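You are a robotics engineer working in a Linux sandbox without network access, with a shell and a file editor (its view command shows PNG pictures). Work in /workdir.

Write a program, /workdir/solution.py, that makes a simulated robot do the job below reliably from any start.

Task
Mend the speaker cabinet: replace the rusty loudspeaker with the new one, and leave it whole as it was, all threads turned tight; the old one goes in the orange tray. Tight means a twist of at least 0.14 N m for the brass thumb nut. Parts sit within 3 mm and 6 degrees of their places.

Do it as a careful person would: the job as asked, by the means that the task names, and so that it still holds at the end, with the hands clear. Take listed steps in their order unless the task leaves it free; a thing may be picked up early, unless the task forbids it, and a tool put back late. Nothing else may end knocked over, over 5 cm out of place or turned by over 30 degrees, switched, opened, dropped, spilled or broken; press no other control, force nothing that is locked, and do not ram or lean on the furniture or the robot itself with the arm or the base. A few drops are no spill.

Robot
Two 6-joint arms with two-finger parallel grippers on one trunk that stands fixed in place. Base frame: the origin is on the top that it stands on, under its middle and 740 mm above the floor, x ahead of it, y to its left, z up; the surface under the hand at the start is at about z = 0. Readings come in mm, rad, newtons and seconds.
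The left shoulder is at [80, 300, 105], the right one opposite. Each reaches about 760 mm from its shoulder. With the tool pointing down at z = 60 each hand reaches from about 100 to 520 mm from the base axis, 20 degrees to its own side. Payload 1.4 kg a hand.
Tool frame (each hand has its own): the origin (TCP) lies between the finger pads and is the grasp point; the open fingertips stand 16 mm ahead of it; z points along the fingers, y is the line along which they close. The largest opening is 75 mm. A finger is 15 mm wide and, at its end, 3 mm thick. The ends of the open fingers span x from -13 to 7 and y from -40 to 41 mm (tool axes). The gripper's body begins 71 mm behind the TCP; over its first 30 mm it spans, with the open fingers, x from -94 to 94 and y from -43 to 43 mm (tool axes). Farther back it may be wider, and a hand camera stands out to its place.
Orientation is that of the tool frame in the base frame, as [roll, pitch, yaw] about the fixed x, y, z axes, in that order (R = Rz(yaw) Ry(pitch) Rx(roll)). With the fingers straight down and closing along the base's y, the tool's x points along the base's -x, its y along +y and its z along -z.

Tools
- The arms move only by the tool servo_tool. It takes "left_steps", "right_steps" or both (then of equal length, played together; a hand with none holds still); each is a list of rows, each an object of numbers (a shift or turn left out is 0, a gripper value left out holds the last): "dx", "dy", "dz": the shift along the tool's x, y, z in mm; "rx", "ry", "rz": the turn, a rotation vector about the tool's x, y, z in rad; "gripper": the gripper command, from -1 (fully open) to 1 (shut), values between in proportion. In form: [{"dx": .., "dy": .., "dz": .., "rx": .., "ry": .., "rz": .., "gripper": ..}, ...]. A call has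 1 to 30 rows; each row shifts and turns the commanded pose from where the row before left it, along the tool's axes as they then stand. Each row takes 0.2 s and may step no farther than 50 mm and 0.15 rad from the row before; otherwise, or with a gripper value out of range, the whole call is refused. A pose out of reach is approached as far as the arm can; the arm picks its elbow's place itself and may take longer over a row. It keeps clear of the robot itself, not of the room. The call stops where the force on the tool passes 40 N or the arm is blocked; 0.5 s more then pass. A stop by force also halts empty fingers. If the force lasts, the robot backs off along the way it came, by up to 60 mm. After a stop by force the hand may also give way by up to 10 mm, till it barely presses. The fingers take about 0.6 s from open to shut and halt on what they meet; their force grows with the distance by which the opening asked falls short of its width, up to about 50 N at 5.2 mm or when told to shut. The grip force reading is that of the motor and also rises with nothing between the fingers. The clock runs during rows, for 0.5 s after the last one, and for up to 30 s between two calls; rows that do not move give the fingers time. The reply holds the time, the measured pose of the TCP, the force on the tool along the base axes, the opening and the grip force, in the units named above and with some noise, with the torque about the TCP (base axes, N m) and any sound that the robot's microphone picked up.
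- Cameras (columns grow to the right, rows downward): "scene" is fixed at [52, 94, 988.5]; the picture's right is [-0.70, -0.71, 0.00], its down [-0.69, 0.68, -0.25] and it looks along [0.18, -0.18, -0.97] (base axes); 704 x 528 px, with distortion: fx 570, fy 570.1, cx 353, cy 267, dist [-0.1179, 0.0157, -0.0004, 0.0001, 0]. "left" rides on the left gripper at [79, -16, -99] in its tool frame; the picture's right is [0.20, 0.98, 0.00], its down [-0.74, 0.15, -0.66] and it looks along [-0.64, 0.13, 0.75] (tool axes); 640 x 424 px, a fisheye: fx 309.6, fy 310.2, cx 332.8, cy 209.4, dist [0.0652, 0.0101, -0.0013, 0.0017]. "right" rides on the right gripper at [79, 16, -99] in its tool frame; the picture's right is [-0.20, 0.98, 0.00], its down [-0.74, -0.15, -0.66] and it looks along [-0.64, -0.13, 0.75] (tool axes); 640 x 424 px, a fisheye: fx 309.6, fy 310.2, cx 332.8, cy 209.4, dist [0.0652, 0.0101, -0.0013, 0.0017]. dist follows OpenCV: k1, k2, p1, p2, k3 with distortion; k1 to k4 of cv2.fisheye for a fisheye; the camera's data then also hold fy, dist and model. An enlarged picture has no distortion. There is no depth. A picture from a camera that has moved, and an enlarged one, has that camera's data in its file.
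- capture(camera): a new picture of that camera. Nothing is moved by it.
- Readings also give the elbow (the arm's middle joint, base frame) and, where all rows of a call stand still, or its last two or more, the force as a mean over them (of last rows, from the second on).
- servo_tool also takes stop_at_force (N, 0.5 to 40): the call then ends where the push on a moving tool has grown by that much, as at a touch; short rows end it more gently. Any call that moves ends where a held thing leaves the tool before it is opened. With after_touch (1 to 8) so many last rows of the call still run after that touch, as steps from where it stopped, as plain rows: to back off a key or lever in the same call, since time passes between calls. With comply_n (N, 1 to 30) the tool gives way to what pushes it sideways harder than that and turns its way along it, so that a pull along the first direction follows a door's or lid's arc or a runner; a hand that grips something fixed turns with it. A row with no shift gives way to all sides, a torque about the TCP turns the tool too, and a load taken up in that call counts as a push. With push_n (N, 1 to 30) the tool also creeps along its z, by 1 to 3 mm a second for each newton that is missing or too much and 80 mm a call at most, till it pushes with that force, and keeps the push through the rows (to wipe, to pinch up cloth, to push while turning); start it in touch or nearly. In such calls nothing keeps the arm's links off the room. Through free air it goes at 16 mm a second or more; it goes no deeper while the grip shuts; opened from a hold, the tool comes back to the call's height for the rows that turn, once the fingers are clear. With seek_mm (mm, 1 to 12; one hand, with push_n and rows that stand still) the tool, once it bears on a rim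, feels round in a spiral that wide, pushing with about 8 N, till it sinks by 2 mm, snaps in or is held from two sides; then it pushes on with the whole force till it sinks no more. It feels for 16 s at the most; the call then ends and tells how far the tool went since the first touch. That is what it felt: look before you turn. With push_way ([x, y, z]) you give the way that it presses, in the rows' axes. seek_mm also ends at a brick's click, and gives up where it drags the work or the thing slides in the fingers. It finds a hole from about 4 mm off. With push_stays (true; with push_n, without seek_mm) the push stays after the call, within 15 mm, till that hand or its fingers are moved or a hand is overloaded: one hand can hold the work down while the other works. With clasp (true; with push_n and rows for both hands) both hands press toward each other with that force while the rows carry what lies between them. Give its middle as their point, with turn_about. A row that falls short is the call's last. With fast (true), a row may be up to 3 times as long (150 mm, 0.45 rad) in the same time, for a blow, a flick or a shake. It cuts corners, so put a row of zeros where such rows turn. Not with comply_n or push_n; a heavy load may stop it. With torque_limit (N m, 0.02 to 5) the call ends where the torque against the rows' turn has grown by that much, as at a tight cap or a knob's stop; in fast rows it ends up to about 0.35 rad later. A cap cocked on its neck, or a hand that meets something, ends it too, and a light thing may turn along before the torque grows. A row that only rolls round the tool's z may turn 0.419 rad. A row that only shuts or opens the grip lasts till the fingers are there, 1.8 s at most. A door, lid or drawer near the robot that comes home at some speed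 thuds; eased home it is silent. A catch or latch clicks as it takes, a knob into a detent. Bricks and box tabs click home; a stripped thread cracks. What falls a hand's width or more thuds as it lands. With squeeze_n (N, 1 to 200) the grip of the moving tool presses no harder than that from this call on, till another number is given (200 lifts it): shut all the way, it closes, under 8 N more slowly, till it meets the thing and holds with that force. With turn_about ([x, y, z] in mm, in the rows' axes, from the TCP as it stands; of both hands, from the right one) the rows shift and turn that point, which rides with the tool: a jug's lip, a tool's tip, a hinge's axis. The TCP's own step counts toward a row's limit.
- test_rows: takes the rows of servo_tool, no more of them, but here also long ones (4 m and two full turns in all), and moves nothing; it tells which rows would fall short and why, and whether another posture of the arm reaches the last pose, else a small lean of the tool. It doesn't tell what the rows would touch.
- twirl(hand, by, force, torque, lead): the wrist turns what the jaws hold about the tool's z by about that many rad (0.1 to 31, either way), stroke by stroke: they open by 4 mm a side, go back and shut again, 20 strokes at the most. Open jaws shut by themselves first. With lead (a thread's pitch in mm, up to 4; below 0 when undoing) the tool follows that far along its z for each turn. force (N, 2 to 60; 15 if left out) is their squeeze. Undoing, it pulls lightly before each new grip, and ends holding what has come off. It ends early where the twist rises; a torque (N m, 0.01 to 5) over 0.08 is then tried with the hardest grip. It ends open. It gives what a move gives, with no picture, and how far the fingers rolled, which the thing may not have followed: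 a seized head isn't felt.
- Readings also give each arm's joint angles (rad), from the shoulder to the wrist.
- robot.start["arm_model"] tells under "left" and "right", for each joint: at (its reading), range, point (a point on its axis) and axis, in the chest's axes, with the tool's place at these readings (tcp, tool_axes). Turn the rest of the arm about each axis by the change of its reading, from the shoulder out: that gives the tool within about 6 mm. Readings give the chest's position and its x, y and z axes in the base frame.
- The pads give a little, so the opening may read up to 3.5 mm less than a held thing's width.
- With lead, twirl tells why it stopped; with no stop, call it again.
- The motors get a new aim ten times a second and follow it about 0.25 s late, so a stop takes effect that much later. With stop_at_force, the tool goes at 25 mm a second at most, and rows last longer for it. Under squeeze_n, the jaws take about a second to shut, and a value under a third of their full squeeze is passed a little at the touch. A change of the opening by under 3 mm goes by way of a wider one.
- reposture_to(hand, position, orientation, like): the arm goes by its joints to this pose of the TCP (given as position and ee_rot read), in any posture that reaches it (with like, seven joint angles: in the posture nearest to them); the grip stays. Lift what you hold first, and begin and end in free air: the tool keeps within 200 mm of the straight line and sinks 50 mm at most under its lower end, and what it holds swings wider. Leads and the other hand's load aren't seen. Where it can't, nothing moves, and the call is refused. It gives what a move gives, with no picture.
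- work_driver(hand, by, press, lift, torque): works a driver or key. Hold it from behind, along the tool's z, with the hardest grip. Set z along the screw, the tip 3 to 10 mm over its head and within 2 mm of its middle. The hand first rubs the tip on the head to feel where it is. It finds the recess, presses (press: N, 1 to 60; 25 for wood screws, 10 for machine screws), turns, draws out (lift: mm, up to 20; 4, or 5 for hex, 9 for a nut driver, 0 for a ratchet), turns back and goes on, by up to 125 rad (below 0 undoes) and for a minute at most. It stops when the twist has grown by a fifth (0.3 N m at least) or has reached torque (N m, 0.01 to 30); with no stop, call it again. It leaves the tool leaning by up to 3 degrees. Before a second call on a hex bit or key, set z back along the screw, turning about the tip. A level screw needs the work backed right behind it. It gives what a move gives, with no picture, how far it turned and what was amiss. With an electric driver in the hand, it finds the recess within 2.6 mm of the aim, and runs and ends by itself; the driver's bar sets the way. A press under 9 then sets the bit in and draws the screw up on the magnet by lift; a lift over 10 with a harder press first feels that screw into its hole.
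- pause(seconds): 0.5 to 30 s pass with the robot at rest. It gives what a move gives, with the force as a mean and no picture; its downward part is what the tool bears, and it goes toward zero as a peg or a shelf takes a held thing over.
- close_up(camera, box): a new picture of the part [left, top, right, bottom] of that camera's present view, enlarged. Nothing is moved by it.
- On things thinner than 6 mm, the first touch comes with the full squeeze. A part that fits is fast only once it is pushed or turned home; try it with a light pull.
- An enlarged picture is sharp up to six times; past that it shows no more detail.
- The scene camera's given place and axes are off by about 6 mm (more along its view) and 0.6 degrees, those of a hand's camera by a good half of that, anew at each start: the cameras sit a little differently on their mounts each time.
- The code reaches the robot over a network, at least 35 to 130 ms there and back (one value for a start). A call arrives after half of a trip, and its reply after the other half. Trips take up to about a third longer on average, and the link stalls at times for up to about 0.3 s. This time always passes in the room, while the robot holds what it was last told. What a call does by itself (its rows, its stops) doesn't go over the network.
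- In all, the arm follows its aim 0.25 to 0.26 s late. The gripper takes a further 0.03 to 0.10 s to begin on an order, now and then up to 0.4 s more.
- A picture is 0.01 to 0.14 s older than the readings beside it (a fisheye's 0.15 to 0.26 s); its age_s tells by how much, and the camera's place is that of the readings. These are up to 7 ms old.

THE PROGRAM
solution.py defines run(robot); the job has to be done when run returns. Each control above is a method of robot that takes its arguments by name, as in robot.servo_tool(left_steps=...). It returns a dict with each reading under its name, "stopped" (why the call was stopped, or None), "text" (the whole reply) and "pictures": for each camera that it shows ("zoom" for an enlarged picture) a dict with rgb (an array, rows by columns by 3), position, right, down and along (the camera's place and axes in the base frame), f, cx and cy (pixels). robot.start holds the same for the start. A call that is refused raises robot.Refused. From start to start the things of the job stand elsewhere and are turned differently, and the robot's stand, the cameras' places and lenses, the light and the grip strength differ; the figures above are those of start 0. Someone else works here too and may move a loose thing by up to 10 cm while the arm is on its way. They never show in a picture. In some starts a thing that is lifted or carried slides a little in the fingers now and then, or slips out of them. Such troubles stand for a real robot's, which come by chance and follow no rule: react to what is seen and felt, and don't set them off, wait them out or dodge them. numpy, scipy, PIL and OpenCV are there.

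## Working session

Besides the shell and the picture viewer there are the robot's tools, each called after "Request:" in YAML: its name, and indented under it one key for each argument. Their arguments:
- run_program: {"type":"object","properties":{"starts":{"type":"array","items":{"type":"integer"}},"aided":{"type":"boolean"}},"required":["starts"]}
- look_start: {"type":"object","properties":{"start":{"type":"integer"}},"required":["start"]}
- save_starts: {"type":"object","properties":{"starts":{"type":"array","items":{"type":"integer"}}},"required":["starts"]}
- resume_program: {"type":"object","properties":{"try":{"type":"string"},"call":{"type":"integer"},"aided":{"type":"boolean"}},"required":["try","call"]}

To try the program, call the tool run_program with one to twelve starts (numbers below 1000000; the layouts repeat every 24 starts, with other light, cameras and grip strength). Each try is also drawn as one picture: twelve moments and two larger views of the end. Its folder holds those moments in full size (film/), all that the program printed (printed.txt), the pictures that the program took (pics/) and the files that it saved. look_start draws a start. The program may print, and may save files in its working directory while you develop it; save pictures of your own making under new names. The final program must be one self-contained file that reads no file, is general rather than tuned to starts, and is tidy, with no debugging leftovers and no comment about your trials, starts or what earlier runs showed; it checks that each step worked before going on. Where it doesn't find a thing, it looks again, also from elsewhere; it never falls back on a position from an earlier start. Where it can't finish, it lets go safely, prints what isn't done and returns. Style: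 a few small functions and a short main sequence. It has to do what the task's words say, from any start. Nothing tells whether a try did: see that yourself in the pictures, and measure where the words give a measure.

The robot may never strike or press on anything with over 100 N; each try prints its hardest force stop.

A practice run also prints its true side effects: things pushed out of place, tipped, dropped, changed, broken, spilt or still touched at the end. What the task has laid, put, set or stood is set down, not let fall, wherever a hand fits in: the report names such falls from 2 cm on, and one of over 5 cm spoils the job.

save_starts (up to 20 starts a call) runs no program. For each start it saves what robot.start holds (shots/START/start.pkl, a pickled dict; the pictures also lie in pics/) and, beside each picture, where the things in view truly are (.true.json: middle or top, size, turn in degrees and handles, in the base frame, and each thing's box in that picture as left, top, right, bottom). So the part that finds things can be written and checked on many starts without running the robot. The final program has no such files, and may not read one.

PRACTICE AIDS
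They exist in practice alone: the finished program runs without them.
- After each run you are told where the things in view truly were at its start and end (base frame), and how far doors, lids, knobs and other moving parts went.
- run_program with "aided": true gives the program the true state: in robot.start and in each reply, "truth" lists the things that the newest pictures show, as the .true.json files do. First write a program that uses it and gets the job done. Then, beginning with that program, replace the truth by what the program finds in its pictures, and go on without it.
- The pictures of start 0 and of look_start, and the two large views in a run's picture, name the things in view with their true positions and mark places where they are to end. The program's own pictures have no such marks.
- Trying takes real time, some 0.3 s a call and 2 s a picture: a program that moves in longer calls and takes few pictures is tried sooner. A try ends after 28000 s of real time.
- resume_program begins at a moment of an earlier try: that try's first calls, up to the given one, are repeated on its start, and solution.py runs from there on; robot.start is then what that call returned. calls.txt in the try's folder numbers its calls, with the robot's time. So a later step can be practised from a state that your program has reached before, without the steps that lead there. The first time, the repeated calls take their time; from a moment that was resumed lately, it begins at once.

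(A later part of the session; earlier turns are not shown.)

```bash
cd /workdir/dev; sed -n 1,420p job.py
```

```text
# ---------------------------------------------------------------- things

@dataclass(eq=False)
class Thing:
    name: str
    outline: Callable
    half: tuple             # its footprint is a box of these half sides,
    radius: float           # widened all round by this
    height: float
    blocks: list            # what the hand must miss: x, y, half sides, radius and top of each prism
    cell: float             # the grid on which it is searched for
    sure: float             # the fit score at which it counts as seen
    contact: float = 0      # the pads take it at this height,
    depth: float = 0        # this far ahead of the TCP
    width: float = 0
    pose: np.ndarray = None
    astray: bool = False    # it may lie askew, and at any height

    def frame(self):
        return self.pose if self.astray else level(self.pose)

    def middle(self):
        return pose(self.height / 2 * UP)

    def distance(self, points):
        local = apply(inverse(self.pose), points)[..., :2]
        return np.linalg.norm(np.maximum(abs(local) - self.half, 0), axis=-1) - self.radius

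    def covers(self, frame):
        return self.pose is not None and bool(self.distance(frame[:3, 3]) <= 0)

    def clearance(self, points):
        """How far the points keep from its blocks; being just over one counts for more than being beside it."""
        local, blocks = apply(inverse(self.frame()), points)[:, None], np.array(self.blocks)
        out = abs(local[..., :2] - blocks[:, :2]) - blocks[:, 2:4]
        aside = np.linalg.norm(np.maximum(out, 0), axis=-1) + np.minimum(out.max(-1), 0) - blocks[:, 4]
        return np.maximum(aside, 3 * (local[..., 2] - blocks[:, 5]) + 9).min()

    def hull(self):
        rim = circle((0, 0, 0), 1, BRIGHT, 16)[:, :3]
        rim = (self.radius + 2) * rim + np.sign(rim) * (*self.half, 0)
        return np.vstack([rim, rim + self.height * UP])

    def lowest(self, frame):
        return apply(frame, self.hull())[:, 2].min()

    def stands(self, yaw=0.0):
        """Upright poses at the origin, turned finely enough for a search."""
        yaws = np.arange(0, 2 * np.pi, 2 * self.cell / max(self.half)) if any(self.half) else [0]
        return [flat((0, 0, 0), yaw + turn) for turn in yaws]

    def attitudes(self, cell):
        """Poses with its middle at the origin, in which it may have come to rest."""
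        if any(self.half):
            tilts = [(0, 0, 0), (0, 0.15, 0), (0, 0.3, 0), (np.pi / 2, 0, 0)]
            turns = [stand @ pose(turn=tilt) for stand in self.stands() for tilt in tilts]
        else:
            step, most = 3.3 * cell / self.radius, np.pi if self.radius < self.height else 0.85
            turns = [turn @ pose(turn=(0, tilt, 0)) for tilt in np.linspace(0, most, int(most / step) + 2)
                     for turn in turned((0, 0, 0), int(2 * np.pi * np.sin(tilt) / step) + 1)]
        return [turn @ inverse(self.middle()) for turn in turns]

    def across(self, grasp):
        return self.height if abs(grasp[2, 1]) > 0.7 else self.width

    def play(self):
        """How much wider than it the fingers open; less for a small thing down in the cabinet."""
        return 7.0 if self.radius < self.height and FLOOR / 2 < self.pose[2, 3] < 45 else PLAY

    def grasps(self, lean):
        """Hand poses in its frame that lean so far from the vertical, with the fingertips above what it rests on."""
        frame = self.frame()
        sides = [(turn, self.depth) for turn in turned(self.contact * UP, 2 if any(self.half) else 16)]
        faces = [(pose(self.height / 2 * UP, (turn, 0, 0)), 11.5) for turn in (-np.pi / 2, np.pi / 2) if self.height < self.width < 30]
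        for (pinch, depth), x in product(sides + faces, set(np.linspace(-0.7, 0.7, 5) * self.half[0])):
            up = (frame @ pinch)[2]
            if abs(up[1]) < 0.72:
                grasp = pose((x, 0, 0)) @ pinch @ hanging((0, 0, 0), 0, lean + np.arctan2(-up[0], up[2])) @ pose((0, 0, -depth))
                tips = apply(frame @ grasp, finger_points(self.across(grasp) + self.play()))[:, 2].min()
                rise = np.clip(self.lowest(frame) + 1.5 - tips, 0, 3)
                yield inverse(frame) @ pose(rise * way_out(frame @ grasp)) @ frame @ grasp


@dataclass
class Place:
    base: Thing             # what the place belongs to; None for the table
    poses: list             # equally good poses in the base's frame
    entry: float            # the height over them at which a thing is still clear
    aim: float              # how well it must be lined up there
    within: float           # how near it must end

    def frame(self):
        return np.eye(4) if self.base is None else self.base.frame()


def turned(place, count):
    return [flat(place, 2 * np.pi * k / count) for k in range(count)]


def level(frame, height=None):
    return flat((*frame[:2, 3], frame[2, 3] if height is None else height), yaw_of(frame))


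FLOOR, BAR_SEAT, NUT_SEAT, THREAD_END, TRAY_FLOOR = 12.1, 49.3, 58.2, 63.2, 4.0
STUDS = (-60.0, 60.0)
CLEAR, PLAY = 84.0, 12.0
CABINET = [(0, 0, 0, 0, 52, 16.7), (80, 45, 13, 19, 0, 39)] + [
    block for s in (-1, 1) for block in ((0, 71 * s, 105, 4, 0, 32), (101 * s, 0, 4, 75, 0, 32), (60 * s, 0, 0, 0, 6, 49), (60 * s, 0, 0, 0, 3, 71))]
TRAY = [block for s in (-1, 1) for block in ((62 * s, 0, 2, 80, 0, 25), (0, 78 * s, 64, 2, 0, 25))]
SPEAKER = [(0, 0, 0, 0, radius, top) for radius, top in ((46, 3), (38, 8), (30, 15), (22, 38))]
MIDDLE = np.array([250.0, -250.0])
SURVEY = [((250, -330, 160), -0.4, 0.1), ((200, -230, 165), 0.5, 0.05), ((290, -250, 155), 0.1, 0.3)]
ROUND = [((-30, -40, 150), -0.4, 0.1), ((-30, 40, 155), 0.3, 0.25), ((0, 30, 115), 0.8, 0),
         ((0, -20, 115), 1.4, 0), ((0, 0, 115), -1.1, 0), ((20, -30, 110), 0, 0)]


# ---------------------------------------------------------------- looking about

class Bench:
    """What is known of the table and the things on it, and how the hand gets about among them."""

    def __init__(self, robot):
        self.arm = Arm(robot)
        self.cabinet = Thing("cabinet", cabinet_outline, (105, 75), 0, 71, CABINET, 4, 0.5)
        self.tray = Thing("tray", tray_outline, (64, 80), 0, 25, TRAY, 4, 0.62)
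        self.bar = Thing("clamp bar", bar_outline, (71, 10), 0, 9, [(0, 0, 71, 10, 0, 9)], 2, 0.55, 6, 11.5, 20)
        self.nuts = [Thing("thumb nut", nut_outline, (0, 0), 11, 13, [(0, 0, 0, 0, 11, 13)], 1.5, 0.6, 8.4, 9.1, 21.5) for _ in STUDS]
        self.rusty = Thing("rusty loudspeaker", speaker_outline, (0, 0), 46, 38, SPEAKER, 2.5, 0.42, 28.5, 8.5, 43.5)
        self.new = Thing("new loudspeaker", new_speaker_outline, (0, 0), 46, 38, SPEAKER, 2.5, 0.45, 28.5, 8.5, 43.5)
        self.things = [self.cabinet, self.tray, self.bar, self.rusty, self.new, *self.nuts]
        self.held = self.hold = self.dropped = self.green = None
        self.side, self.wall, self.gripped, self.failed = 0.0, -np.inf, 0.0, []
        self.bare, self.unknown = np.zeros(TABLE.shape[:2], bool), np.zeros(TABLE.shape[:2])

    def others(self, thing=None):
        return [t for t in self.things if t.pose is not None and t is not thing and t is not self.held]

    def floor(self, frame):
        return FLOOR if self.cabinet.covers(frame) else TRAY_FLOOR if self.tray.covers(frame) else 0.0

    def view(self):
        view = self.arm.view(self.arm.picture(), self.arm.joints())
        return view.hide(self.arm.hand() @ self.hold, [self.held.hull()]) if self.held else view

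    def close_up(self, thing, frame):
        """An enlarged view round a pose of a thing."""
        arm = self.arm
        seen = inverse(arm.hand() @ arm.mount) @ frame
        pixels = project(arm.robot.start["pictures"]["right"], apply(seen, thing.outline(inverse(seen)[:3, 3])[:, :3]))
        box = np.clip(np.r_[pixels.min(0) - 65, pixels.max(0) + 65], (0, 0, 130, 130), (510, 294, 640, 424))
        return arm.view(arm.picture(box), arm.joints())

    def map_table(self, view):
        """Note the bare table in a view; returns the cells in view that aren't bare."""
        tint, shown = view.tints()
        bare = shown & (abs(tint - self.green) < (0.075, 0.12)).all(-1)
        self.bare |= cv2.morphologyEx(np.uint8(bare), cv2.MORPH_OPEN, np.ones((3, 3))) > 0
        self.wall = TABLE[0, self.bare.sum(0) >= 8, 1].min(initial=MIDDLE[1])
        known = np.any([self.bare] + [thing.distance(TABLE) < 10 for thing in self.others() if not thing.astray], 0)
        self.unknown = CELL * cv2.distanceTransform(np.uint8(~known), cv2.DIST_L2, 5)
        return shown & ~bare

    def note(self, thing, frame, view):
        """Give a thing the pose in which it was seen; what lies in it goes along."""
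        if thing is self.new:
            frame = frame @ flat((0, 0, 0), view.spoke_turn(frame))
        if thing is self.bar and frame[2, 2] < 0:
            frame = frame @ pose(thing.height * UP, (np.pi, 0, 0))
        if thing.pose is not None and thing in (self.bar, self.tray) and frame[:3, 0] @ thing.pose[:3, 0] < 0:
            frame = frame @ flat((0, 0, 0), np.pi)
        if thing in (self.cabinet, self.tray):
            for part in [t for t in self.others(thing) if thing.covers(t.pose)]:
                part.pose = frame @ inverse(thing.pose) @ part.pose
        thing.pose = frame

    def possible(self, thing, frame):
        """Whether a thing can lie so: borne by something, and not where another of its shape is known to be."""
        foot = raised(frame @ thing.middle(), -thing.height / 2)
        if any(t.distance(foot[:3, 3]) < 0.6 * t.radius and t.height == thing.height for t in self.others(thing)):
            return False
        if thing is self.bar and self.cabinet.clearance(apply(frame, np.linspace((-45, 0, 4.5), (45, 0, 4.5), 16))) < 3:
            return False
        if thing is not self.cabinet and self.cabinet.covers(foot):
            return thing is not self.tray and FLOOR / 2 < foot[2, 3] < 75
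        propped = thing.astray and any(t.distance(foot[:3, 3]) < thing.half[0] + thing.radius for t in self.others(thing))
        return -9 < foot[2, 3] < (50 if propped else self.floor(foot) + 9)

    def coloured(self, thing, frame, view):
        """Whether the tray would be orange at this pose, or a stray bar brass."""
        if thing is not self.tray and not (thing is self.bar and thing.astray):
            return True
        tint, shown = view.tints(apply(frame, thing.outline(100 * UP)[None, :, :3] * (0.85, 0.75, 0.5)))
        over_red, over_blue = (tint[shown] - self.green).T
        right = over_red < -0.52 if thing is self.tray else (abs(over_red + 0.35 * over_blue + 0.18) < 0.07) & (over_blue > 0.1)
        return right.sum() > 0.5 * len(right)

    def rest(self, thing, frame):
        """The height at which an upright thing near this pose would rest."""
        if thing in (self.cabinet, self.tray):
            return 0.0
        levels = [self.floor(frame)] + [BAR_SEAT, NUT_SEAT, THREAD_END] * self.cabinet.covers(frame)
        return min(levels, key=lambda height: abs(height - frame[2, 3]))

    def spot(self, thing, view, span=130):
        """Whether the thing shows in the view, where it was or round about; it then gets its pose."""
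        def fitted(guess, reach=14 if thing.cell > 2 else 9):
            rise, tilt = (0.1 if thing in self.nuts else 1.0, 0.004) if thing.width else (2.5, 0.02)
            doubt = [5, 5, rise, tilt, tilt, 0.05 if any(thing.half) else 1e-4]
            frame, score = fit([view], guess, thing.outline, doubt, reach, pose(turn=guess[:3, :3].T))
            elsewhere, hidden = np.linalg.norm(gap(last, frame)[:2]) > 15, thing is self.tray and self.held is not None
            return frame, (score - 0.13 * elsewhere + 0.2 * hidden) * self.possible(thing, frame) * self.coloured(thing, frame, view)

        last = flat((*self.arm.hand()[:2, 3], 0)) if thing.pose is None else thing.pose
        rest = self.rest(thing, last)
        results = [fitted(level(last, rest), *reach) for reach in ((), (4,))]
        if best(results)[1] < thing.sure + 0.12 and span:
            for height in {rest, 0.0, FLOOR if thing.width else 0.0}:
                found = view.candidates(thing.outline, level(last, height)[:3, 3], span, thing.stands(yaw_of(last)), thing.cell)
                results += [fitted(guess) for guess, merit in found if merit > 0.55]
        frame, score = best(results)
        if score >= thing.sure:
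            self.note(thing, frame, view)
        return score >= thing.sure

    def see(self, thing):
        """Look at a thing from here; returns how far it has moved. A stray one may be hidden by what it lies among."""
        before = thing.pose
        if thing.astray:
            if self.cabinet.covers(before):
                self.spot(self.cabinet, self.view(), 0)
            view, doubt = self.close_up(thing, thing.pose), [3, 3, 3, 0.01, 0.01, 0.02 if any(thing.half) else 1e-4]
            frame, score = best(fit([view], thing.pose, thing.outline, doubt, reach, thing.middle()) for reach in (20, 9))
            if score > thing.sure:
                thing.pose = frame
        elif not self.spot(thing, self.view()):
            raise Upset("the %s isn't where it was" % thing.name)
        return np.linalg.norm(gap(before, thing.pose)[:2])

    def lookouts(self, thing):
        """Hand poses to look for a thing from: over its last place, round that, then over the whole table."""
        spots = [(self.arm.pivots[0, :2] + reach * np.array([np.cos(b), np.sin(b)]), 150, yaw)
                 for reach, yaw in ((230, 0), (170, 1.2), (330, 0), (170, -1.2)) for b in (-0.4, -1, 0.3, 0.9)]
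        if thing.pose is not None:
            shifts = ((0, 0), (-70, 70), (-70, -70), (60, 70), (60, -70))
            spots = [(thing.pose[:2, 3] + shift, 140 if any(shift) else 115, -self.side) for shift in shifts] + spots
        for place, height, yaw in spots:
            for pull in np.arange(0, 1, 0.1):
                at = place + pull * (MIDDLE - place)
                target = hanging((*at, height), self.arm.bearing(at) + yaw, 0.1) @ pose((35 * thing.astray, 0, 0))
                if self.room(target, 75) > 8:
                    yield target
                    break

    def look_from(self, target):
        self.travel(target)
        view = self.view()
        if self.cabinet.distance(target[:3, 3]) < 20:
            self.spot(self.cabinet, view, 0)
        self.map_table(view)
        return view

    def find(self, thing):
        """Look for a thing until it is seen at rest from above."""
        self.move(self.clear(self.arm.hand()), 10)
        self.arm.grip(75)
        for _ in range(0 if thing.astray else 5):
            before = thing.pose
            if not any(self.spot(thing, self.look_from(target), 260 if count or before is None else 150)
                       for count, target in enumerate(self.lookouts(thing))):
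                break
            if before is not None and np.linalg.norm(gap(before, thing.pose)[:2]) < 15:
                return
        if not (thing.width and self.hunt(thing)):
            raise Trouble("the %s wasn't found" % thing.name)

    def askew(self, thing, views, centre, span, cell, heights):
        """Fits of a thing in any attitude near a place, the best first."""
        def fitted(guess, reach):
            doubt = [8, 8, 8, 0.2, 0.12, 0.05] if any(thing.half) else [8, 8, 8, 0.12, 0.12, 1e-4]
            frame, score = fit(views, guess, thing.outline, doubt, reach, thing.middle())
            score -= 0.12 * abs(frame[2, 1]) * (thing is self.bar)
            return frame, score * self.possible(thing, frame) * any(self.coloured(thing, frame, view) for view in views)

        frames = [raised(frame, height) for frame in thing.attitudes(cell) for height in heights]
        guesses = [level(thing.pose, height) for height in (0, FLOOR, BAR_SEAT, THREAD_END) if thing.pose is not None]
        for view in views:
            found = view.candidates(thing.outline, centre, span, frames, cell, 200)
            guesses += islice((guess for guess, _ in found if self.possible(thing, guess) and self.coloured(thing, guess, view)), 20)
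        results = [best(fitted(guess, reach) for reach in (20, 9)) for guess in guesses]
        for _ in range(2):
            results.sort(key=lambda result: -result[1])
            results[:6] = [best([result, fitted(result[0], 14)]) for result in results[:6]]
        return sorted(results, key=lambda result: -result[1])

    def inspect(self, nut, sightings):
        """Look closely at the likeliest places of a nut; its hub side, with fewer clear edges, gets a bonus."""
        results = []
        for frame, score in sightings:
            if score > 0.45 and len(results) < 3 and all(np.linalg.norm(gap(frame, other)[:2]) > 15 for other, _ in results):
                fits = self.askew(nut, [self.close_up(nut, frame)], apply(frame, 6.5 * UP), 7, 0.9, [0])
                results.append(best((found, merit + 0.07 * (found[2, 2] < 0.5)) for found, merit in fits))
        return results or [(sightings[0][0], 0)]

    def hunt(self, thing):
        """Whether a thing that may lie askew is found, by pairs of views; a clear sighting ends the search sooner."""
        thing.astray, results = True, []
        for count, target in enumerate(self.lookouts(thing)):
            beside_it = pose((*np.copysign((30, 45), MIDDLE - target[:2, 3]), 0)) @ target
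            views = [self.look_from(beside_it), self.look_from(target)]
            centre, heights = apply(target, (-35, 0, 0)) * (1, 1, 0), thing.height / 2 + np.array([0, 15, 32, 52])
            sightings = self.askew(thing, views, centre, 120, thing.cell, heights)
            results.append((*best(self.inspect(thing, sightings) if thing in self.nuts else sightings), views[1]))
            frame, score, view = best(results)
            if score > max(0.76 - 0.04 * count, 0.6):
                self.note(thing, frame, view)
                rest = level(thing.pose, self.rest(thing, thing.pose))
                if thing.pose[2, 2] > 0.996 and abs(gap(rest, thing.pose)[2]) < 5:
                    thing.pose, thing.astray = rest, False
                return True
        return False

    def room(self, hand, opening, thing=None):
        """How far, in mm, a hand pose keeps from the joints' ends, the wall, the robot, unknown ground and the things."""
        arm = self.arm
        joints = arm.solve(hand, arm.true_at)
        if joints is None:
            return -100.0
        body = np.vstack([apply(hand, BODY), apply(hand @ inverse(arm.read_at(joints)) @ arm.chain(joints)[3], arm.wrist)])
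        points = np.vstack([body, apply(hand, finger_points(opening))])
        cells = np.clip(np.int32((body - TABLE[0, 0])[:, :2] / CELL), 0, np.array(self.bare.shape) - 1)
        gaps = [300 * arm.slack(joints), points[:, 1].min() - self.wall, np.hypot(*points[:, :2].T).min() - 50,
                np.maximum(np.hypot(*(points[:, :2] - arm.pivots[0, :2]).T) - 55, points[:, 2] - 160).min(),
                body[:, 2].min(), (0.6 * body[:, 2] + 20 - self.unknown[cells[:, 0], cells[:, 1]]).min()]
        return min(*gaps, *(t.clearance(points) for t in self.others(thing)), 25) - 2 * abs(joints[5] - self.side)

    def go(self, poses, **options):
        stopped = self.arm.follow(poses, **options)
        if self.held and self.arm.opening() < 0.65 * self.gripped:
            lost = self.dropped = self.held
            frame = self.arm.hand() @ self.hold
            self.held, lost.pose, lost.astray = None, level(frame, self.floor(frame)), True
            raise Upset("the %s slipped out of the fingers" % lost.name)
        return stopped

    def move(self, target, stride=25.0, **options):
        return self.go(between(self.arm.hand(), target, stride), **options)

    def clear(self, hand):
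        """The pose straight above at which the hand and its load pass over everything."""
        lowest = self.held.lowest(hand @ self.hold) if self.held else hand[2, 3] - TIP - 2
        return raised(hand, max(CLEAR - lowest, 0))

    def travel(self, target):
        """Go up, round the base and down to a pose at a clear height."""
        arm, target = self.arm, self.clear(target)
        start = self.clear(arm.hand())
        lead = max((1, 0.4, 2.5), key=lambda lead: min(10, *(self.room(p, arm.opening()) for p in arm.arc(start, target, 60, 0.5, lead))))
        if self.go(between(arm.hand(), start, 15) + arm.arc(start, target, lead=lead) + [target]):
            raise Upset("the arm was stopped on its way")

    def survey(self):
        """Learn how the hand camera sits and how the arm errs, with the cabinet as the gauge; map the table."""
        arm, cabinet, shots, zooms = self.arm, self.cabinet, [], []
        for stand in SURVEY:
            self.travel(hanging(*stand))
            shots.append((arm.picture(), arm.joints()))
            zooms.append(View(arm.picture([220, 120, 460, 300]), arm.mount))
        hand, _ = search([View(pic, arm.mount) for pic, _ in shots], np.eye(4), finger_outline, [4, 4, 4, 0.004, 0.004, 0.004], 14, 4)
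        hand, score = fit(zooms, hand, finger_outline, [2, 2, 2, 0.002, 0.002, 0.002], 6)
        if score < 0.5:
            raise Upset("the fingers don't show clearly")
        arm.mount = inverse(hand) @ arm.mount
        found = [fit([view], guess, cabinet_outline, [15, 15, 15, 0.06, 0.06, 0.08], 20) for view in (arm.view(*shot) for shot in shots)
                 for guess, _ in view.candidates(cabinet_outline, np.r_[MIDDLE + (60, 0), 0], 240, cabinet.stands(), cabinet.cell, 2)]
        frame, score = best(found)
        if score < 0.45:
            raise Upset("the cabinet doesn't show")
        centre, sightings = level(frame, 0)[:3, 3], []
        far = np.clip((np.hypot(*(centre - arm.pivots[0])[:2]) - 280) / 500, 0, 0.25)
        for shift, yaw, lean in ROUND:
            self.travel(hanging(centre + shift, arm.bearing(centre) + yaw, lean + far))
            shots.append((arm.picture(), arm.joints()))
            view = arm.view(*shots[-1])
            seen, score = best(search([view], frame @ turn, cabinet_outline, [15, 15, 15, 0.06, 0.06, 0.08], 28, 10)
                               for turn in turned((0, 0, 0), 1 if sightings else 2))
            if score > 0.55:
                frame = seen
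                sightings.append((arm.joints(), inverse(seen) @ arm.hand()))
        if len(sightings) < 5:
            raise Upset("the cabinet doesn't show clearly")
        frame, miss = arm.calibrate(sightings, frame)
        if miss > 3:
            raise Upset("the sightings of the cabinet disagree")
        cabinet.pose, self.rusty.pose, self.bar.pose = frame, raised(frame, FLOOR), raised(frame, BAR_SEAT)
        for nut, x in zip(self.nuts, STUDS):
            nut.pose = frame @ flat((x, 0, NUT_SEAT))
        views = [arm.view(*shot) for shot in shots]
        tint = np.vstack([tint[shown] for tint, shown in (view.tints() for view in views[:3])])
        self.green = np.median(tint[tint[:, 0] >= np.percentile(tint[:, 0], 80)], 0)
        for view in views:
            self.map_table(view)
        self.find(self.new)
        self.find(self.tray)

    def parking(self, thing):
        """A free place on the table, near the cabinet and within easy reach."""
        free = cv2.morphologyEx(np.uint8(self.bare), cv2.MORPH_CLOSE, np.ones((3, 3))) > 0
        for other in self.others(thing):
            free &= other.distance(TABLE) > 0
        clearance = CELL * cv2.distanceTransform(np.pad(np.uint8(free), 1), cv2.DIST_L2, 5)[1:-1, 1:-1]
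        reach = np.hypot(*np.moveaxis(TABLE[..., :2] - self.arm.pivots[0, :2], -1, 0))
        cost = 0.04 * np.hypot(*np.moveaxis(TABLE[..., :2] - self.cabinet.pose[:2, 3], -1, 0)) + 0.4 * np.maximum(abs(reach - 260) - 85, 0)
        cost += np.maximum(self.wall + 125 - TABLE[..., 1], 0) + np.maximum(170 - np.hypot(TABLE[..., 0], TABLE[..., 1]), 0)
        options = []
        for yaw in yaw_of(self.cabinet.pose) + np.array([0, -0.5, 0.5, -1, 1, 1.57] if any(thing.half) else [0]):
            spine = np.outer(np.linspace(-1, 1, 7), (np.cos(yaw), np.sin(yaw))) * thing.half[0] / CELL
            least = np.min([np.roll(clearance, np.int32(np.round(step)), (0, 1)) for step in spine], 0) - thing.radius - thing.half[1]
            merit = np.where(least > 12, np.minimum(least, 38) - cost, -np.inf)
```

```bash
cd /workdir/dev; sed -n 421,800p job.py; cat mk; cat hook.py
```

```text
            options.append((merit.max(), flat(TABLE[np.unravel_index(merit.argmax(), merit.shape)], yaw)))
        merit, frame = max(options, key=lambda option: option[0])
        if merit < -60:
            raise Trouble("there is no free place for the %s" % thing.name)
        return Place(None, [frame @ turn for turn in turned((0, 0, 0), 2 if any(thing.half) else 8)], 8, 2.5, 15)


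# ---------------------------------------------------------------- handling

def line_up(bench, anchor, relative, within):
    """Bring the hand to a pose in a thing's frame, moving and looking in turn."""
    arm = bench.arm
    for _ in range(8):
        if bench.move(anchor.frame() @ relative, 10, stop_at_force=18) or arm.push() > 20:
            arm.move(raised(arm.hand(), 8))
            raise Upset("something is in the way at the %s" % anchor.name)
        if bench.see(anchor) > 6:
            raise Upset("the %s has moved" % anchor.name)
        miss = gap(arm.hand(), anchor.frame() @ relative)
        if np.linalg.norm(miss[:3] * (1, 1, 0.5)) < within:
            return
    if np.linalg.norm(miss[:3]) > within + 2:
        raise Upset("the hand doesn't get to the %s" % anchor.name)


def access(bench, thing, frame, grasp):
    """The hand's room with a thing at this pose, and on the way up from there."""
    lifted = raised(frame, max(CLEAR - thing.lowest(frame), 0))
    return min(bench.room(at @ grasp, thing.across(grasp) + thing.play(), thing) + bonus for at, bonus in ((frame, 0), (lifted, 10)))


def choose_grasp(bench, thing, place):
    """The grasp with the most room where the thing is and where it goes; failing that, one that rights it most."""
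    plans = []
    for lean in (0, 0.1, 0.2, 0.3, 0.42, 0.55, -0.2, -0.4, 0.75, -0.6):
        options = []
        for grasp in thing.grasps(lean):
            hand, here = thing.frame() @ grasp, access(bench, thing, thing.frame(), grasp)
            failures = sum(abs(gap(hand, tried) / np.repeat((15, 0.3), 3)).max() < 1 for tried in bench.failed)
            merit = min(here, 15) + 0.01 * here + 2 * min(here - 5, 0) - 15 * skew(grasp) - 25 * abs(hand[2, 1]) - 6 * failures
            if here > -4:
                options.append((merit, here, grasp))
        for merit, here, grasp in sorted(options, key=lambda option: -option[0])[:3]:
            there = max(access(bench, thing, place.frame() @ goal, grasp) for goal in place.poses)
            plans.append((grasp, merit - np.clip(min(here, 15) - there, 0, 25)))
        if plans and best(plans)[1] > 13 - 15 * lean and not thing.astray:
            break
    if not plans:
        raise Upset("there is no room to take the %s" % thing.name)
    return best(plans)[0]


def close_on(arm, thing, width, squeeze):
    arm.grip(0, squeeze_n=squeeze)
    if abs(arm.opening() - width + 0.5) > 3:
        arm.grip(width + thing.play())
        raise Upset("the %s isn't well between the fingers" % thing.name)


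def pick(bench, thing, grasp):
    arm = bench.arm
    arm.grip(thing.across(grasp) + thing.play())
    bench.travel(thing.frame() @ grasp)
    if bench.see(thing) > 10:
        raise Upset("the %s has moved" % thing.name)
    bench.failed.append(thing.frame() @ grasp)
    way = way_out(thing.frame() @ grasp) @ thing.frame()[:3, :3]
    line_up(bench, thing, pose(way * (thing.height + 7 + 8 * thing.astray)) @ grasp, 2)
    line_up(bench, thing, grasp, 1)
    hold = inverse(arm.hand()) @ thing.frame()
    close_on(arm, thing, thing.across(grasp), 45)
    bench.held, bench.gripped = thing, arm.opening()
    bench.hold = pose((0, inverse(grasp)[1, 3] - hold[1, 3], 0)) @ hold
    start, inside = arm.hand(), bench.cabinet.covers(thing.pose)
    seated = inverse(bench.cabinet.pose) @ start
    for rise in (9, 27):
        stuck = bench.move(raised(start, rise), 3, stop_at_force=16)
        if inside:
            bench.spot(bench.cabinet, bench.view(), 0)
        if stuck or gap(bench.cabinet.pose @ seated, arm.hand())[2] < rise - (5.5 if thing in bench.nuts else 9.5):
            lower(bench, start)
            let_go(bench)
            raise Upset("the %s doesn't come up" % thing.name)
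    bench.failed.pop()


def check_hold(bench):
    """Whether the thing shows in the fingers; notes how it sits there."""
    thing, hand, results = bench.held, bench.arm.hand(), []
    view, axes = bench.close_up(thing, hand @ bench.hold), inverse(bench.hold) @ pose((0, 0, thing.depth))
    for x, z, tilt in [(0, 0, 0), (0, 4, 0), (4, 0, 0), (-4, 0, 0), (0, 0, 0.15), (0, 0, -0.15), (0, 8, 0), (0, 0, 0.35), (0, 0, -0.35)]:
        guess = hand @ bench.hold @ axes @ pose((x, 0, z), (0, tilt, 0)) @ inverse(axes)
        results.append(fit([view], guess, thing.outline, [3, 0.3, 3, 0.003, 0.06, 0.006], 20, axes))
        if results[-1][1] > thing.sure + 0.15:
            break
    frame, score = best(results)
    if score > thing.sure - 0.1:
        bench.hold = inverse(hand) @ frame
    return score > thing.sure - 0.1


def lower(bench, target):
    """Go down toward a pose in small steps until the load is taken off the hand."""
    arm, pushes = bench.arm, []
    for height in np.arange(arm.hand()[2, 3] - target[2, 3] - 3, -10, -3):
        bench.move(raised(target, height), 2.5)
        pushes.append(arm.push())
        if arm.hand()[2, 3] - target[2, 3] - height > 5.5 or pushes[-1] > min(np.median(pushes), 2) + 6.5:
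            return


def let_go(bench):
    """Ease off, open and rise."""
    arm, thing = bench.arm, bench.held
    thing.pose, bench.held, bench.dropped = arm.hand() @ bench.hold, None, None
    thing.astray = thing.pose[2, 2] < 0.99
    for _ in range(6):
        arm.move(raised(arm.hand(), 1.2))
        if arm.push() < 5:
            break
    arm.grip(bench.gripped + PLAY)
    arm.move(pose(way_out(arm.hand()) * (thing.height + 10 + 8 * thing.astray)) @ arm.hand(), 8)


def choose_goal(bench, place):
    """The held thing's pose at a place, with the room there; on the table it may stay tilted, to tip over by itself."""
    thing, grasp, options = bench.held, inverse(bench.hold), []
    x, y, z = grasp[2, :3]
    for most in (0.3, 0.55, 0.75) if place.base is None else [np.inf]:
        lean, roll = np.clip((np.arctan2(-x, -z) * (abs(y) < 0.9), np.arcsin(y)), -0.8 * most, (most, 0.8 * most))
        up = grasp[:3, :3] @ (-np.sin(lean) * np.cos(roll), np.sin(roll), -np.cos(lean) * np.cos(roll))
        tilt = pose(turn=np.cross(up, UP) / np.sinc(np.arccos(min(up[2], 1)) / np.pi))
        for goal in place.poses:
            goal = goal @ raised(tilt, -thing.lowest(tilt))
            room = access(bench, thing, place.frame() @ goal, grasp)
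            options.append(((goal, room), min(room, 8) + 0.1 * room - 15 * np.linalg.norm(turn_of(tilt))))
    return best(options)[0]


def put(bench, place):
    """Carry the held thing to a place and set it down there."""
    arm, thing = bench.arm, bench.held
    bench.move(bench.clear(arm.hand()), 10)
    check_hold(bench)
    goal, room = choose_goal(bench, place)
    if place.base is not None and (room < -6 or skew(inverse(bench.hold)) > 0.62):
        put(bench, bench.parking(thing))
        raise Upset("the %s has to be taken anew" % thing.name)
    bench.travel(place.frame() @ goal @ inverse(bench.hold))
    if place.base is None:
        thing.pose = place.poses[0]
        if (bench.map_table(bench.view()) & (thing.distance(TABLE) < 10)).sum() > 12:
            bench.bare &= thing.distance(TABLE) > 10
            raise Upset("the place for the %s is taken" % thing.name)
    elif bench.see(place.base) > 10:
        bench.travel(place.frame() @ goal @ inverse(bench.hold))
    for x, y in [(0, 0), (0, 0), (1.2, 0), (-1.2, 0), (0, 1.2), (0, -1.2)]:
        if not check_hold(bench) and place.base is not None:
            raise Upset("the %s doesn't show in the fingers" % thing.name)
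        relative = pose((x, y, 0)) @ goal @ inverse(bench.hold)
        if place.base is None:
            bench.move(raised(relative, place.entry + 6), 15, stop_at_force=18)
        else:
            line_up(bench, place.base, raised(relative, max(place.entry, 76 - goal[2, 3]) + 3), 2)
            line_up(bench, place.base, raised(relative, place.entry), place.aim)
        lower(bench, place.frame() @ relative)
        if place.base is not None:
            bench.spot(place.base, bench.view(), 0)
        if gap(place.frame() @ relative, arm.hand())[2] < min(place.within, 6):
            return let_go(bench)
        bench.move(raised(arm.hand(), place.entry + 3), 5)
        if place.base is None:
            bench.bare &= thing.distance(TABLE) > 30
            break
    raise Upset("the %s doesn't go into its place" % thing.name)


def arrived(thing, place):
    miss = gap(place.frame() @ place.poses[0], thing.pose)
    return np.linalg.norm(miss[:2]) < place.within and miss[2] < 5 and not thing.astray


def bring(bench, thing, place):
    """Take a thing to a place and see that it is there."""
    if bench.held is not thing:
        bench.find(thing)
        if arrived(thing, place) and bench.dropped is not thing:
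            return
        pick(bench, thing, choose_grasp(bench, thing, place))
    put(bench, place)
    if place.base is not None:
        bench.spot(place.base, bench.view())
    if thing.astray or not (bench.spot(thing, bench.view()) and arrived(thing, place)):
        thing.astray = True
        raise Upset("the %s doesn't sit in its place" % thing.name)


def park(bench, thing):
    bring(bench, thing, bench.parking(thing))


# ---------------------------------------------------------------- the thumb nuts

PITCH, SWEEP = 0.8, 1.4


def on_stud(bench, x, height, angle):
    """The hand's pose, in the cabinet's frame, for a nut at this height; `angle` counts from the arm's bearing."""
    frame = bench.cabinet.pose
    return hanging((x, 0, height + 17.5), bench.arm.bearing(apply(frame, (x, 0, 0))) - yaw_of(frame) + angle)


def nut_height(bench, nut, x):
    """See the cabinet and the nut on its stud; returns how high the nut stands."""
    view = bench.view()
    if not bench.spot(bench.cabinet, view):
        raise Upset("the cabinet isn't where it was")
    frame = bench.cabinet.pose
    guess = frame @ flat((x, 0, (inverse(frame) @ nut.pose)[2, 3]))
    found, score = fit([view], guess, nut_outline, [0.6, 0.6, 3, 0.003, 0.003, 1e-4], 9)
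    if score < nut.sure - 0.1:
        raise Upset("the thumb nut doesn't show on its stud")
    nut.pose = found
    return (inverse(frame) @ found)[2, 3]


def take_nut(bench, nut, x, angle, squeeze):
    """Swing the open hand round to an angle and grip the nut there; returns the nut's height."""
    arm, cabinet = bench.arm, bench.cabinet
    height = (inverse(cabinet.pose) @ nut.pose)[2, 3]
    arm.grip(34)
    if np.linalg.norm(gap(arm.hand(), nut.pose)[:3]) > 22:
        bench.travel(cabinet.pose @ on_stud(bench, x, height, angle))
        line_up(bench, cabinet, on_stud(bench, x, height + 22, angle), 1.5)
    target = cabinet.frame() @ on_stud(bench, x, height, angle)
    arm.follow(arm.arc(arm.hand(), target, 8, 0.35), fast=True)
    height = nut_height(bench, nut, x)
    for _ in range(4):
        target = cabinet.frame() @ on_stud(bench, x, height, angle)
        if np.linalg.norm(gap(arm.hand(), target)[:3] * (1, 1, 0.6)) < 0.9:
            break
        arm.move(target)
    close_on(arm, nut, nut.width, squeeze)
    return height


def stroke(bench, x, start, end, rise, **options):
    arm, frame = bench.arm, bench.cabinet.frame()
    height = (inverse(frame) @ arm.hand())[2, 3] - 17.5
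    return arm.follow(arm.arc(frame @ on_stud(bench, x, height, start), frame @ on_stud(bench, x, height + rise, end), 8, 0.28), fast=True, **options)


def unscrew(bench, nut, x):
    """Turn a nut up to the thread's end, and some strokes more."""
    for count in range(max(round((THREAD_END - nut.pose[2, 3]) / PITCH * np.pi / SWEEP) + 3, 6)):
        take_nut(bench, nut, x, -SWEEP, 50 if count % 4 == 0 else 30)
        stroke(bench, x, -SWEEP, SWEEP, 2.5)
    bench.arm.grip(34)


def tighten(bench, nut, x, drag):
    """Turn on slowly, reading the twist; returns the most that the nut bore beyond the wrist's own drag."""
    arm, twists = bench.arm, [0, 0]
    take_nut(bench, nut, x, SWEEP, 50)
    frame = bench.cabinet.frame()
    height = (inverse(frame) @ arm.hand())[2, 3] - 17.5
    for angle in SWEEP - 0.05 * np.arange(1, 26):
        arm.move(frame @ on_stud(bench, x, height, angle))
        twists.append(arm.twist() - drag)
        if np.mean(twists[-3:]) > 0.24:
            break
    return np.convolve(twists, np.ones(3) / 3).max()


def screw_down(bench, nut, x):
    heights, drags = [], [0.07]
    while len(heights) < 13 or len(heights) < 30 and np.mean(heights[-3:]) < np.mean(heights[:3]) - 1.2:
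        heights.append(take_nut(bench, nut, x, SWEEP, 30))
        if not stroke(bench, x, SWEEP, -SWEEP, -1.5, torque_limit=0.12):
            drags.append(bench.arm.twist())
        elif (heights[-1] < NUT_SEAT + 2.5 or len(heights) > 13) and tighten(bench, nut, x, np.median(drags)) > 0.19:
            bench.arm.grip(34)
            return
    park(bench, nut)
    raise Upset("a thumb nut doesn't run down its thread")


def stud(bench, x):
    return Place(bench.cabinet, turned((x, 0, THREAD_END), 8), 10.5, 0.5, 4)


def take_off(bench, nut, x):
    if bench.held is not nut:
        bench.find(nut)
        if arrived(nut, stud(bench, x)):
            unscrew(bench, nut, x)
    park(bench, nut)


def put_on(bench, nut, x):
    bring(bench, nut, stud(bench, x))
    screw_down(bench, nut, x)


# ---------------------------------------------------------------- the job

def persist(bench, step, *args):
    """Do a step, beginning it again after each upset, with the wrist turned another way."""
    for attempt, side in enumerate((0, 0, 0.8, -0.8, 0.4, -0.4, 1.2, -1.2, 0, 0.8, -0.8, 0)):
        bench.side = side
        try:
            if bench.held and attempt % 3 == 0:
                park(bench, bench.held)
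            return step(bench, *args)
        except Upset as upset:
            print("Starting over:", upset)
    raise Trouble("it failed again and again")


def withdraw(bench):
    """Set down what is still held, on a free place or else straight below, and take the hand away."""
    arm = bench.arm
    with suppress(Trouble, arm.robot.Refused):
        if bench.held:
            put(bench, bench.parking(bench.held))
    with suppress(Trouble, arm.robot.Refused):
        if bench.held:
            lower(bench, raised(arm.hand(), -bench.held.lowest(arm.hand() @ bench.hold)))
            let_go(bench)
        arm.grip(arm.opening() + PLAY)
        bench.travel(hanging((*MIDDLE, 150), 0, 0.1))


def run(robot):
    bench = Bench(robot)
    cabinet, nuts = bench.cabinet, list(zip(bench.nuts, STUDS))
    steps = [("look the table over", Bench.survey),
             *[("take off a thumb nut", take_off, *pair) for pair in nuts],
             ("take off the clamp bar", park, bench.bar),
             ("put the rusty loudspeaker in the tray", bring, bench.rusty, Place(bench.tray, turned(TRAY_FLOOR * UP, 8), 10, 2.5, 14)),
             ("seat the new loudspeaker", bring, bench.new, Place(cabinet, turned(FLOOR * UP, 6), 9, 0.8, 2.5)),
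             ("put the clamp bar on", bring, bench.bar, Place(cabinet, turned(BAR_SEAT * UP, 1), 24.5, 0.6, 2.5)),
             *[("screw a thumb nut tight", put_on, *pair) for pair in nuts]]
    try:
        while steps:
            persist(bench, *steps[0][1:])
            steps.pop(0)
    except Exception as trouble:
        print("Stopped: %s. Not done: %s." % (trouble, "; ".join(step[0] for step in steps)))
    withdraw(bench)
#!/bin/bash
cd /workdir/dev; cat "$@" > ../solution.py; python3 -m py_compile ../solution.py


# ================================================================ DEV ONLY
import pickle, sys, time, functools, traceback
np.set_printoptions(precision=2, suppress=True, linewidth=220)
OUT = open('trace.txt', 'w'); LOG = []; STATE = {}; DEPTH = [0]; NPIC = [0]
def say(*a):
    r = STATE['bench'].arm.reply if 'bench' in STATE else {'t': 0}
    print('%6.1f %4d' % (r['t'], STATE.get('n', 0)), ' ' * DEPTH[0], *a, file=OUT, flush=True)
def short(a):
    if isinstance(a, Thing): return a.name.split()[0 if 'loud' in a.name else -1]
    if isinstance(a, (float, np.floating)): return round(float(a), 2)
    if isinstance(a, (int, str, bool)) or a is None: return a
    if isinstance(a, np.ndarray) and a.shape == (4, 4): return np.round(np.r_[a[:3, 3], np.degrees(yaw_of(a))], 1)
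    if isinstance(a, Place): return 'Place%s' % short(a.poses[0])
    return ''
def traced(f, enter=True, extra=None):
    @functools.wraps(f)
    def g(*a, **k):
        if enter: say('>', f.__name__, *[short(x) for x in a[1:]])
        DEPTH[0] += 1
        try: r = f(*a, **k)
        except Exception as e:
            DEPTH[0] -= 1; say('!', f.__name__, e); raise
        DEPTH[0] -= 1
        if extra or not enter: say('<', f.__name__, *[short(x) for x in a[1:]], '=', short(r), extra(*a, r=r, **k) if extra else '')
        return r
    return g
def true_of(thing):
    T = [t for t in STATE.get('truth', []) if thing.name in t['name'] and 'centre' in t]
    if not T or thing.pose is None: return ''
    t = min(T, key=lambda t: np.hypot(*(thing.pose[:2, 3] - t['centre'][:2])))
    return 'true %s %s tilt %s' % (t['centre'], t['yaw'], t['tilt'])
_fit = fit; FITS = []
def fit(views, guess, outline, *a, **k):
    f, s = _fit(views, guess, outline, *a, **k); FITS.append((outline.__name__, f, s))
    if len(views) == 1 and 'id' in views[0].pic: LOG.append(dict(id=views[0].pic['id'], camera=views[0].camera, hand=views[0].camera @ inverse(STATE['bench'].arm.mount), opening=STATE['bench'].arm.opening(), outline=outline.__name__, guess=guess, frame=f, score=s))
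    return f, s
def scores():
    s = [round(float(f[2]), 2) for f in FITS]; FITS.clear(); return s[:12]
def force(b): r = b.arm.reply; return 'F %s Mz %s w %s %s' % (r['right_force'], r['right_moment'][2], r['right_gripper_width'], (r['stopped'] or '')[:70])
class Spy:
    def __init__(self, robot): self.r = robot; self.start = robot.start; self.Refused = robot.Refused
    def __getattr__(self, n):
        def call(**k):
            r = getattr(self.r, n)(**k); STATE['n'] = STATE.get('n', 0) + 1
            if 'truth' in r and r['truth']: STATE['truth'] = r['truth']
            for p in r.get('pictures', {}).values(): p['id'] = STATE['n']
            if n == 'servo_tool':
                extra = [l for l in r['text'].split('\n') if not l.startswith(('left', 'right_', 'chest', 't:', 'right joints allow', 'stops so far'))]
                if extra and 'torque grew' not in extra[0]: say('*', extra, r['right_force'])
                STATE['fmax'] = max(STATE.get('fmax', 0), np.linalg.norm(r['right_force']))
            return r
        return call
_init = Bench.__init__
def init(self, robot): _init(self, robot); STATE['bench'] = self
Bench.__init__ = init
Bench.spot = traced(Bench.spot, False, lambda b, t, *a, r: '%s %s %s' % (scores(), short(t.pose), true_of(t)))
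Bench.find = traced(Bench.find); Bench.survey = traced(Bench.survey, True, lambda b, r: 'wall %s green %s' % (b.wall, b.green))
Bench.travel = traced(Bench.travel, False, lambda b, t, r: '%s %s' % (gap(b.arm.hand(), b.clear(t))[:3], max(scores(), default='') if b.green is None else ''))
Arm.calibrate = traced(Arm.calibrate, False, lambda a, *x, r: '%s %s %s miss %.2f mount %s %s' % (np.degrees(a.errors[:6]), a.errors[6:9], short(r[0]), r[1], a.mount[:3, 3] - MOUNT_PLACE, scores()))
Bench.parking = traced(Bench.parking, False)
line_up = traced(line_up, False, lambda b, an, rel, w, r: gap(b.arm.hand(), an.frame() @ rel) * [1, 1, 1, 57, 57, 57])
choose_grasp = traced(choose_grasp, False, lambda b, t, p, r: 'skew %.2f hand z %s y %s room %.0f' % (skew(r), (t.frame() @ r)[:3, 2], (t.frame() @ r)[:3, 1], access(b, t, t.frame(), r)))
choose_goal = traced(choose_goal, False, lambda b, p, r: '%s tilt %.2f room %.0f' % (short(r[0]), np.arccos(min(r[0][2, 2], 1)), r[1]))
Bench.hunt = traced(Bench.hunt, True, lambda b, t, r: '%s tilt %.0f astray %s %s' % (short(t.pose), np.degrees(np.arccos(min(t.pose[2, 2], 1))), t.astray, true_of(t)))
_askew = Bench.askew
def askew(self, thing, views, *a):
    t0 = time.process_time(); r = _askew(self, thing, views, *a); FITS.clear()
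    say('askew', [v.pic['id'] for v in views], ['%s %.0f %.2f' % (f[:3, 3].round(), np.degrees(np.arccos(min(f[2, 2], 1))), m) for f, m in r[:2]], 'cpu %.1f' % (time.process_time() - t0)); return r
Bench.askew = askew
check_hold = traced(check_hold, False, lambda b, r: '%s %s tilt %s' % (scores(), b.hold[:3, 3], np.degrees(b.hold[:2, 2])))
pick = traced(pick, True, lambda b, *a, r: force(b)); put = traced(put); let_go = traced(let_go)
_lower = lower
def lower(bench, target):
    L = []; m = bench.move
    def mv(t, *a, **k): m(t, *a, **k); L.append('%s%s' % (np.round(gap(target, bench.arm.hand())[:3], 1), bench.arm.push()))
    bench.move = mv
    try: _lower(bench, target)
    finally: del bench.move; say('lower', *L)
take_nut = traced(take_nut, False, lambda b, n, x, a, s, r: '%s %s %s %s' % (scores(), (inverse(b.cabinet.pose) @ b.arm.hand())[:3, 3], short(b.cabinet.pose), true_of(n)))
stroke = traced(stroke, False, lambda b, *a, r, **k: force(b))
_tighten = tighten
def tighten(bench, nut, x, drag):
    L = []; t = bench.arm.twist
    bench.arm.twist = lambda: (L.append(t()), L[-1])[1]
    try: return _tighten(bench, nut, x, drag)
    finally: del bench.arm.twist; say('tighten', drag, L)
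_persist = persist
def persist(bench, step, *a):
    say('=====', step.__name__, *[short(x) for x in a]); SNAP.append((STATE.get('n', 0), step.__name__, snapshot(bench)))
    return _persist(bench, step, *a)
SNAP = []
def snapshot(b): return dict(errors=b.arm.errors, mount=b.arm.mount, poses=[t.pose for t in b.things], astray=[t.astray for t in b.things], bare=b.bare.copy(), wall=b.wall, green=b.green)
_spot = Bench.spot
def spot(self, thing, view, *a):
    quiet = sys._getframe(1).f_code.co_name == 'nut_height'
    return (_spot.__wrapped__ if quiet else _spot)(self, thing, view, *a)
Bench.spot = spot
_run = run
def run(robot):
    t0 = time.time()
    try: _run(Spy(robot))
    except Exception: say(traceback.format_exc()); print(traceback.format_exc()[-600:])
    finally:
        say('end fmax', STATE.get('fmax'), 'real', round(time.time() - t0), 'cpu', round(time.process_time()))
        pickle.dump((LOG, SNAP), open('fits.pkl', 'wb'))
```

```bash
cd /workdir; ls runs | tail -30; grep -l "leant\|blocked" runs/031_*/trace.txt; grep -h "blocked\|leant" runs/031_*/trace.txt | cut -c1-260 | head -20; cat dev/o14.py; cat dev/off.py
```

```text
029_start19
029_start22
029_start26
029_start33
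029_start4
029_start7
030_start100
030_start101
030_start102
030_start103
030_start104
030_start105
030_start106
030_start107
030_start108
030_start109
030_start110
030_start111
031_start11
031_start14
031_start17
031_start2
031_start20
031_start23
031_start27
031_start30
031_start36
031_start39
031_start5
031_start8
runs/031_start14/trace.txt
runs/031_start23/trace.txt
runs/031_start27/trace.txt
runs/031_start30/trace.txt
runs/031_start39/trace.txt
runs/031_start5/trace.txt
 614.4  436     * ['the right forearm leant on something, up to 39 N', 'hardest press of base, trunk or arm so far: 33 N', 'stopped in row 6 (right hand): the arm was blocked (forearm on something outside); the commanded pose is now the measured one'] [0.1, 0.
 753.1  525    * ['the right upper arm leant on something, up to 25 N', 'hardest press of base, trunk or arm so far: 33 N', 'stopped in row 5 (right hand): the arm was blocked (upper arm on something outside); the commanded pose is now the measured one'] [0.4,
 757.1  528     * ['the right forearm leant on something, up to 28 N', 'hardest press of base, trunk or arm so far: 33 N'] [0.7, 1.1, 1.1]
 784.2  536    * ['the right forearm leant on something, up to 37 N', 'hardest press of base, trunk or arm so far: 33 N', 'stopped in row 7 (right hand): the arm was blocked; the commanded pose is now the measured one'] [2.6, 0.9, -1.0]
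 786.2  537   * ['the right forearm leant on something, up to 7 N', 'hardest press of base, trunk or arm so far: 33 N'] [1.9, 0.3, -1.0]
 787.1  538   * ['the right forearm leant on something, up to 4 N', 'hardest press of base, trunk or arm so far: 33 N'] [0.4, -0.3, -0.4]
 812.5  547    * ['the right forearm leant on something, up to 81 N', 'hardest press of base, trunk or arm so far: 80 N', 'stopped in row 14 (right hand): the arm was blocked (forearm on something outside); the commanded pose is now the measured one'] [-0.1, -
 817.6  551   * ['the right forearm leant on something, up to 4 N', 'hardest press of base, trunk or arm so far: 80 N'] [-2.1, -0.6, -1.6]
 597.5  440    * ['the right forearm leant on something, up to 94 N', 'hardest press of base, trunk or arm so far: 94 N', 'stopped in row 8 (right hand): the arm was blocked (forearm on something outside); the commanded pose is now the measured one'] [14.8, -1
 599.8  441   * ['the right forearm leant on something, up to 38 N', 'hardest press of base, trunk or arm so far: 94 N'] [1.9, 2.1, -0.3]
 600.6  442   * ['the right forearm leant on something, up to 4 N', 'hardest press of base, trunk or arm so far: 94 N'] [0.3, 1.7, 0.2]
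 626.3  451    * ['the right forearm leant on something, up to 93 N', 'hardest press of base, trunk or arm so far: 94 N', 'stopped in row 14 (right hand): the arm was blocked (forearm on something outside); the commanded pose is now the measured one'] [1.6, 2.
 630.5  453   * ['the right forearm leant on something, up to 8 N', 'hardest press of base, trunk or arm so far: 94 N'] [-0.3, -1.8, -1.3]
 673.4  478     * ['the right forearm leant on something, up to 45 N', 'hardest press of base, trunk or arm so far: 94 N', 'stopped in row 4 (right hand): the arm was blocked (forearm on something outside); the commanded pose is now the measured one'] [2.1, 2.
 674.9  479   * ['the right forearm leant on something, up to 7 N', 'hardest press of base, trunk or arm so far: 94 N'] [1.1, 1.5, -1.2]
 675.8  480   * ['the right forearm leant on something, up to 5 N', 'hardest press of base, trunk or arm so far: 94 N'] [0.4, 2.2, -0.9]
 676.8  481     * ['the right forearm leant on something, up to 24 N', 'hardest press of base, trunk or arm so far: 94 N'] [-1.6, -0.8, -1.5]
 700.0  489    * ['the right forearm leant on something, up to 119 N', 'hardest press of base, trunk or arm so far: 118 N', 'stopped in row 9 (right hand): the arm was blocked (forearm on something outside); the commanded pose is now the measured one'] [1.4, -
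 702.4  490   * ['the right forearm leant on something, up to 10 N', 'hardest press of base, trunk or arm so far: 118 N'] [2.8, 0.1, -1.4]
 703.2  491   * ['the right forearm leant on something, up to 10 N', 'hardest press of base, trunk or arm so far: 118 N'] [2.0, -3.8, -1.5]
from o10 import *
b=bench_of(6); arm=b.arm; arm.errors=np.zeros(20)
print(arm.pivots, arm.limits)
def rep(name,h):
    q=arm.solve(h,arm.true_at)
    if q is None: print(name,None); return
    body=np.vstack([apply(h,BODY),apply(h@inverse(arm.read_at(q))@arm.chain(q)[3],arm.wrist)])
    r=np.hypot(*(body[:,:2]-arm.pivots[0,:2]).T)
    ch=arm.chain(q); sh=arm.pivots[1]; sh=apply(ch[0],arm.pivots[1]); el=apply(ch[1],arm.pivots[2])
    u=(el-sh)/np.linalg.norm(el-sh); t=np.clip((body-sh)@u,0,np.linalg.norm(el-sh)); d=np.linalg.norm(body-sh-np.outer(t,u),axis=1)
    k=d.argmin(); print(name,'q',q.round(2),'min r',r.min().round(),body[r.argmin()].round(),'upper arm dist',d[k].round(),body[k].round(), 'sh',sh.round(),'el',el.round())
rep('stuck26',hanging((149.3,-333.4,105.3),np.radians(158.9-180),0.1))
rep('ok26',hanging((147.3,-271.5,136.5),np.radians(-161.9+180),0.1))
rep('ok26',hanging((145.9,-311.9,136.5),np.radians(172.1-180),0.1))
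rep('stuck33',hanging((195.4,-404.4,95),np.radians(120.6-180),np.radians(39.5)))
rep('ok33',hanging((195.4,-404.4,105),np.radians(120.6-180),np.radians(39.5)))
rep('stuck33b',hanging((196,-404,100),np.radians(-149.8+180),np.radians(39.5)))
rep('reg',hanging((200,-412,17),np.radians(-43),0))
rep('reg',hanging((200,-412,100),np.radians(-43),0))
rep('reg',hanging((166,-204,37),np.radians(48),0))
import pickle,glob,numpy as np
from r1 import load_start
exec(open('/workdir/dev/core.py').read()+open('/workdir/dev/job.py').read())
np.set_printoptions(precision=1,suppress=True,linewidth=200)
def bench_at(run,start,step):
    LOG,SNAP=pickle.load(open(f'/workdir/runs/{run}_start{start}/fits.pkl','rb'))
    r,T=load_start(start%24); b=Bench(r); s=SNAP[step][2]
    b.arm.errors,b.arm.mount,b.bare,b.wall,b.green=s['errors'],s['mount'],s['bare'],s['wall'],s['green']
    for t,p in zip(b.things,s['poses']): t.pose=p
    return b
```

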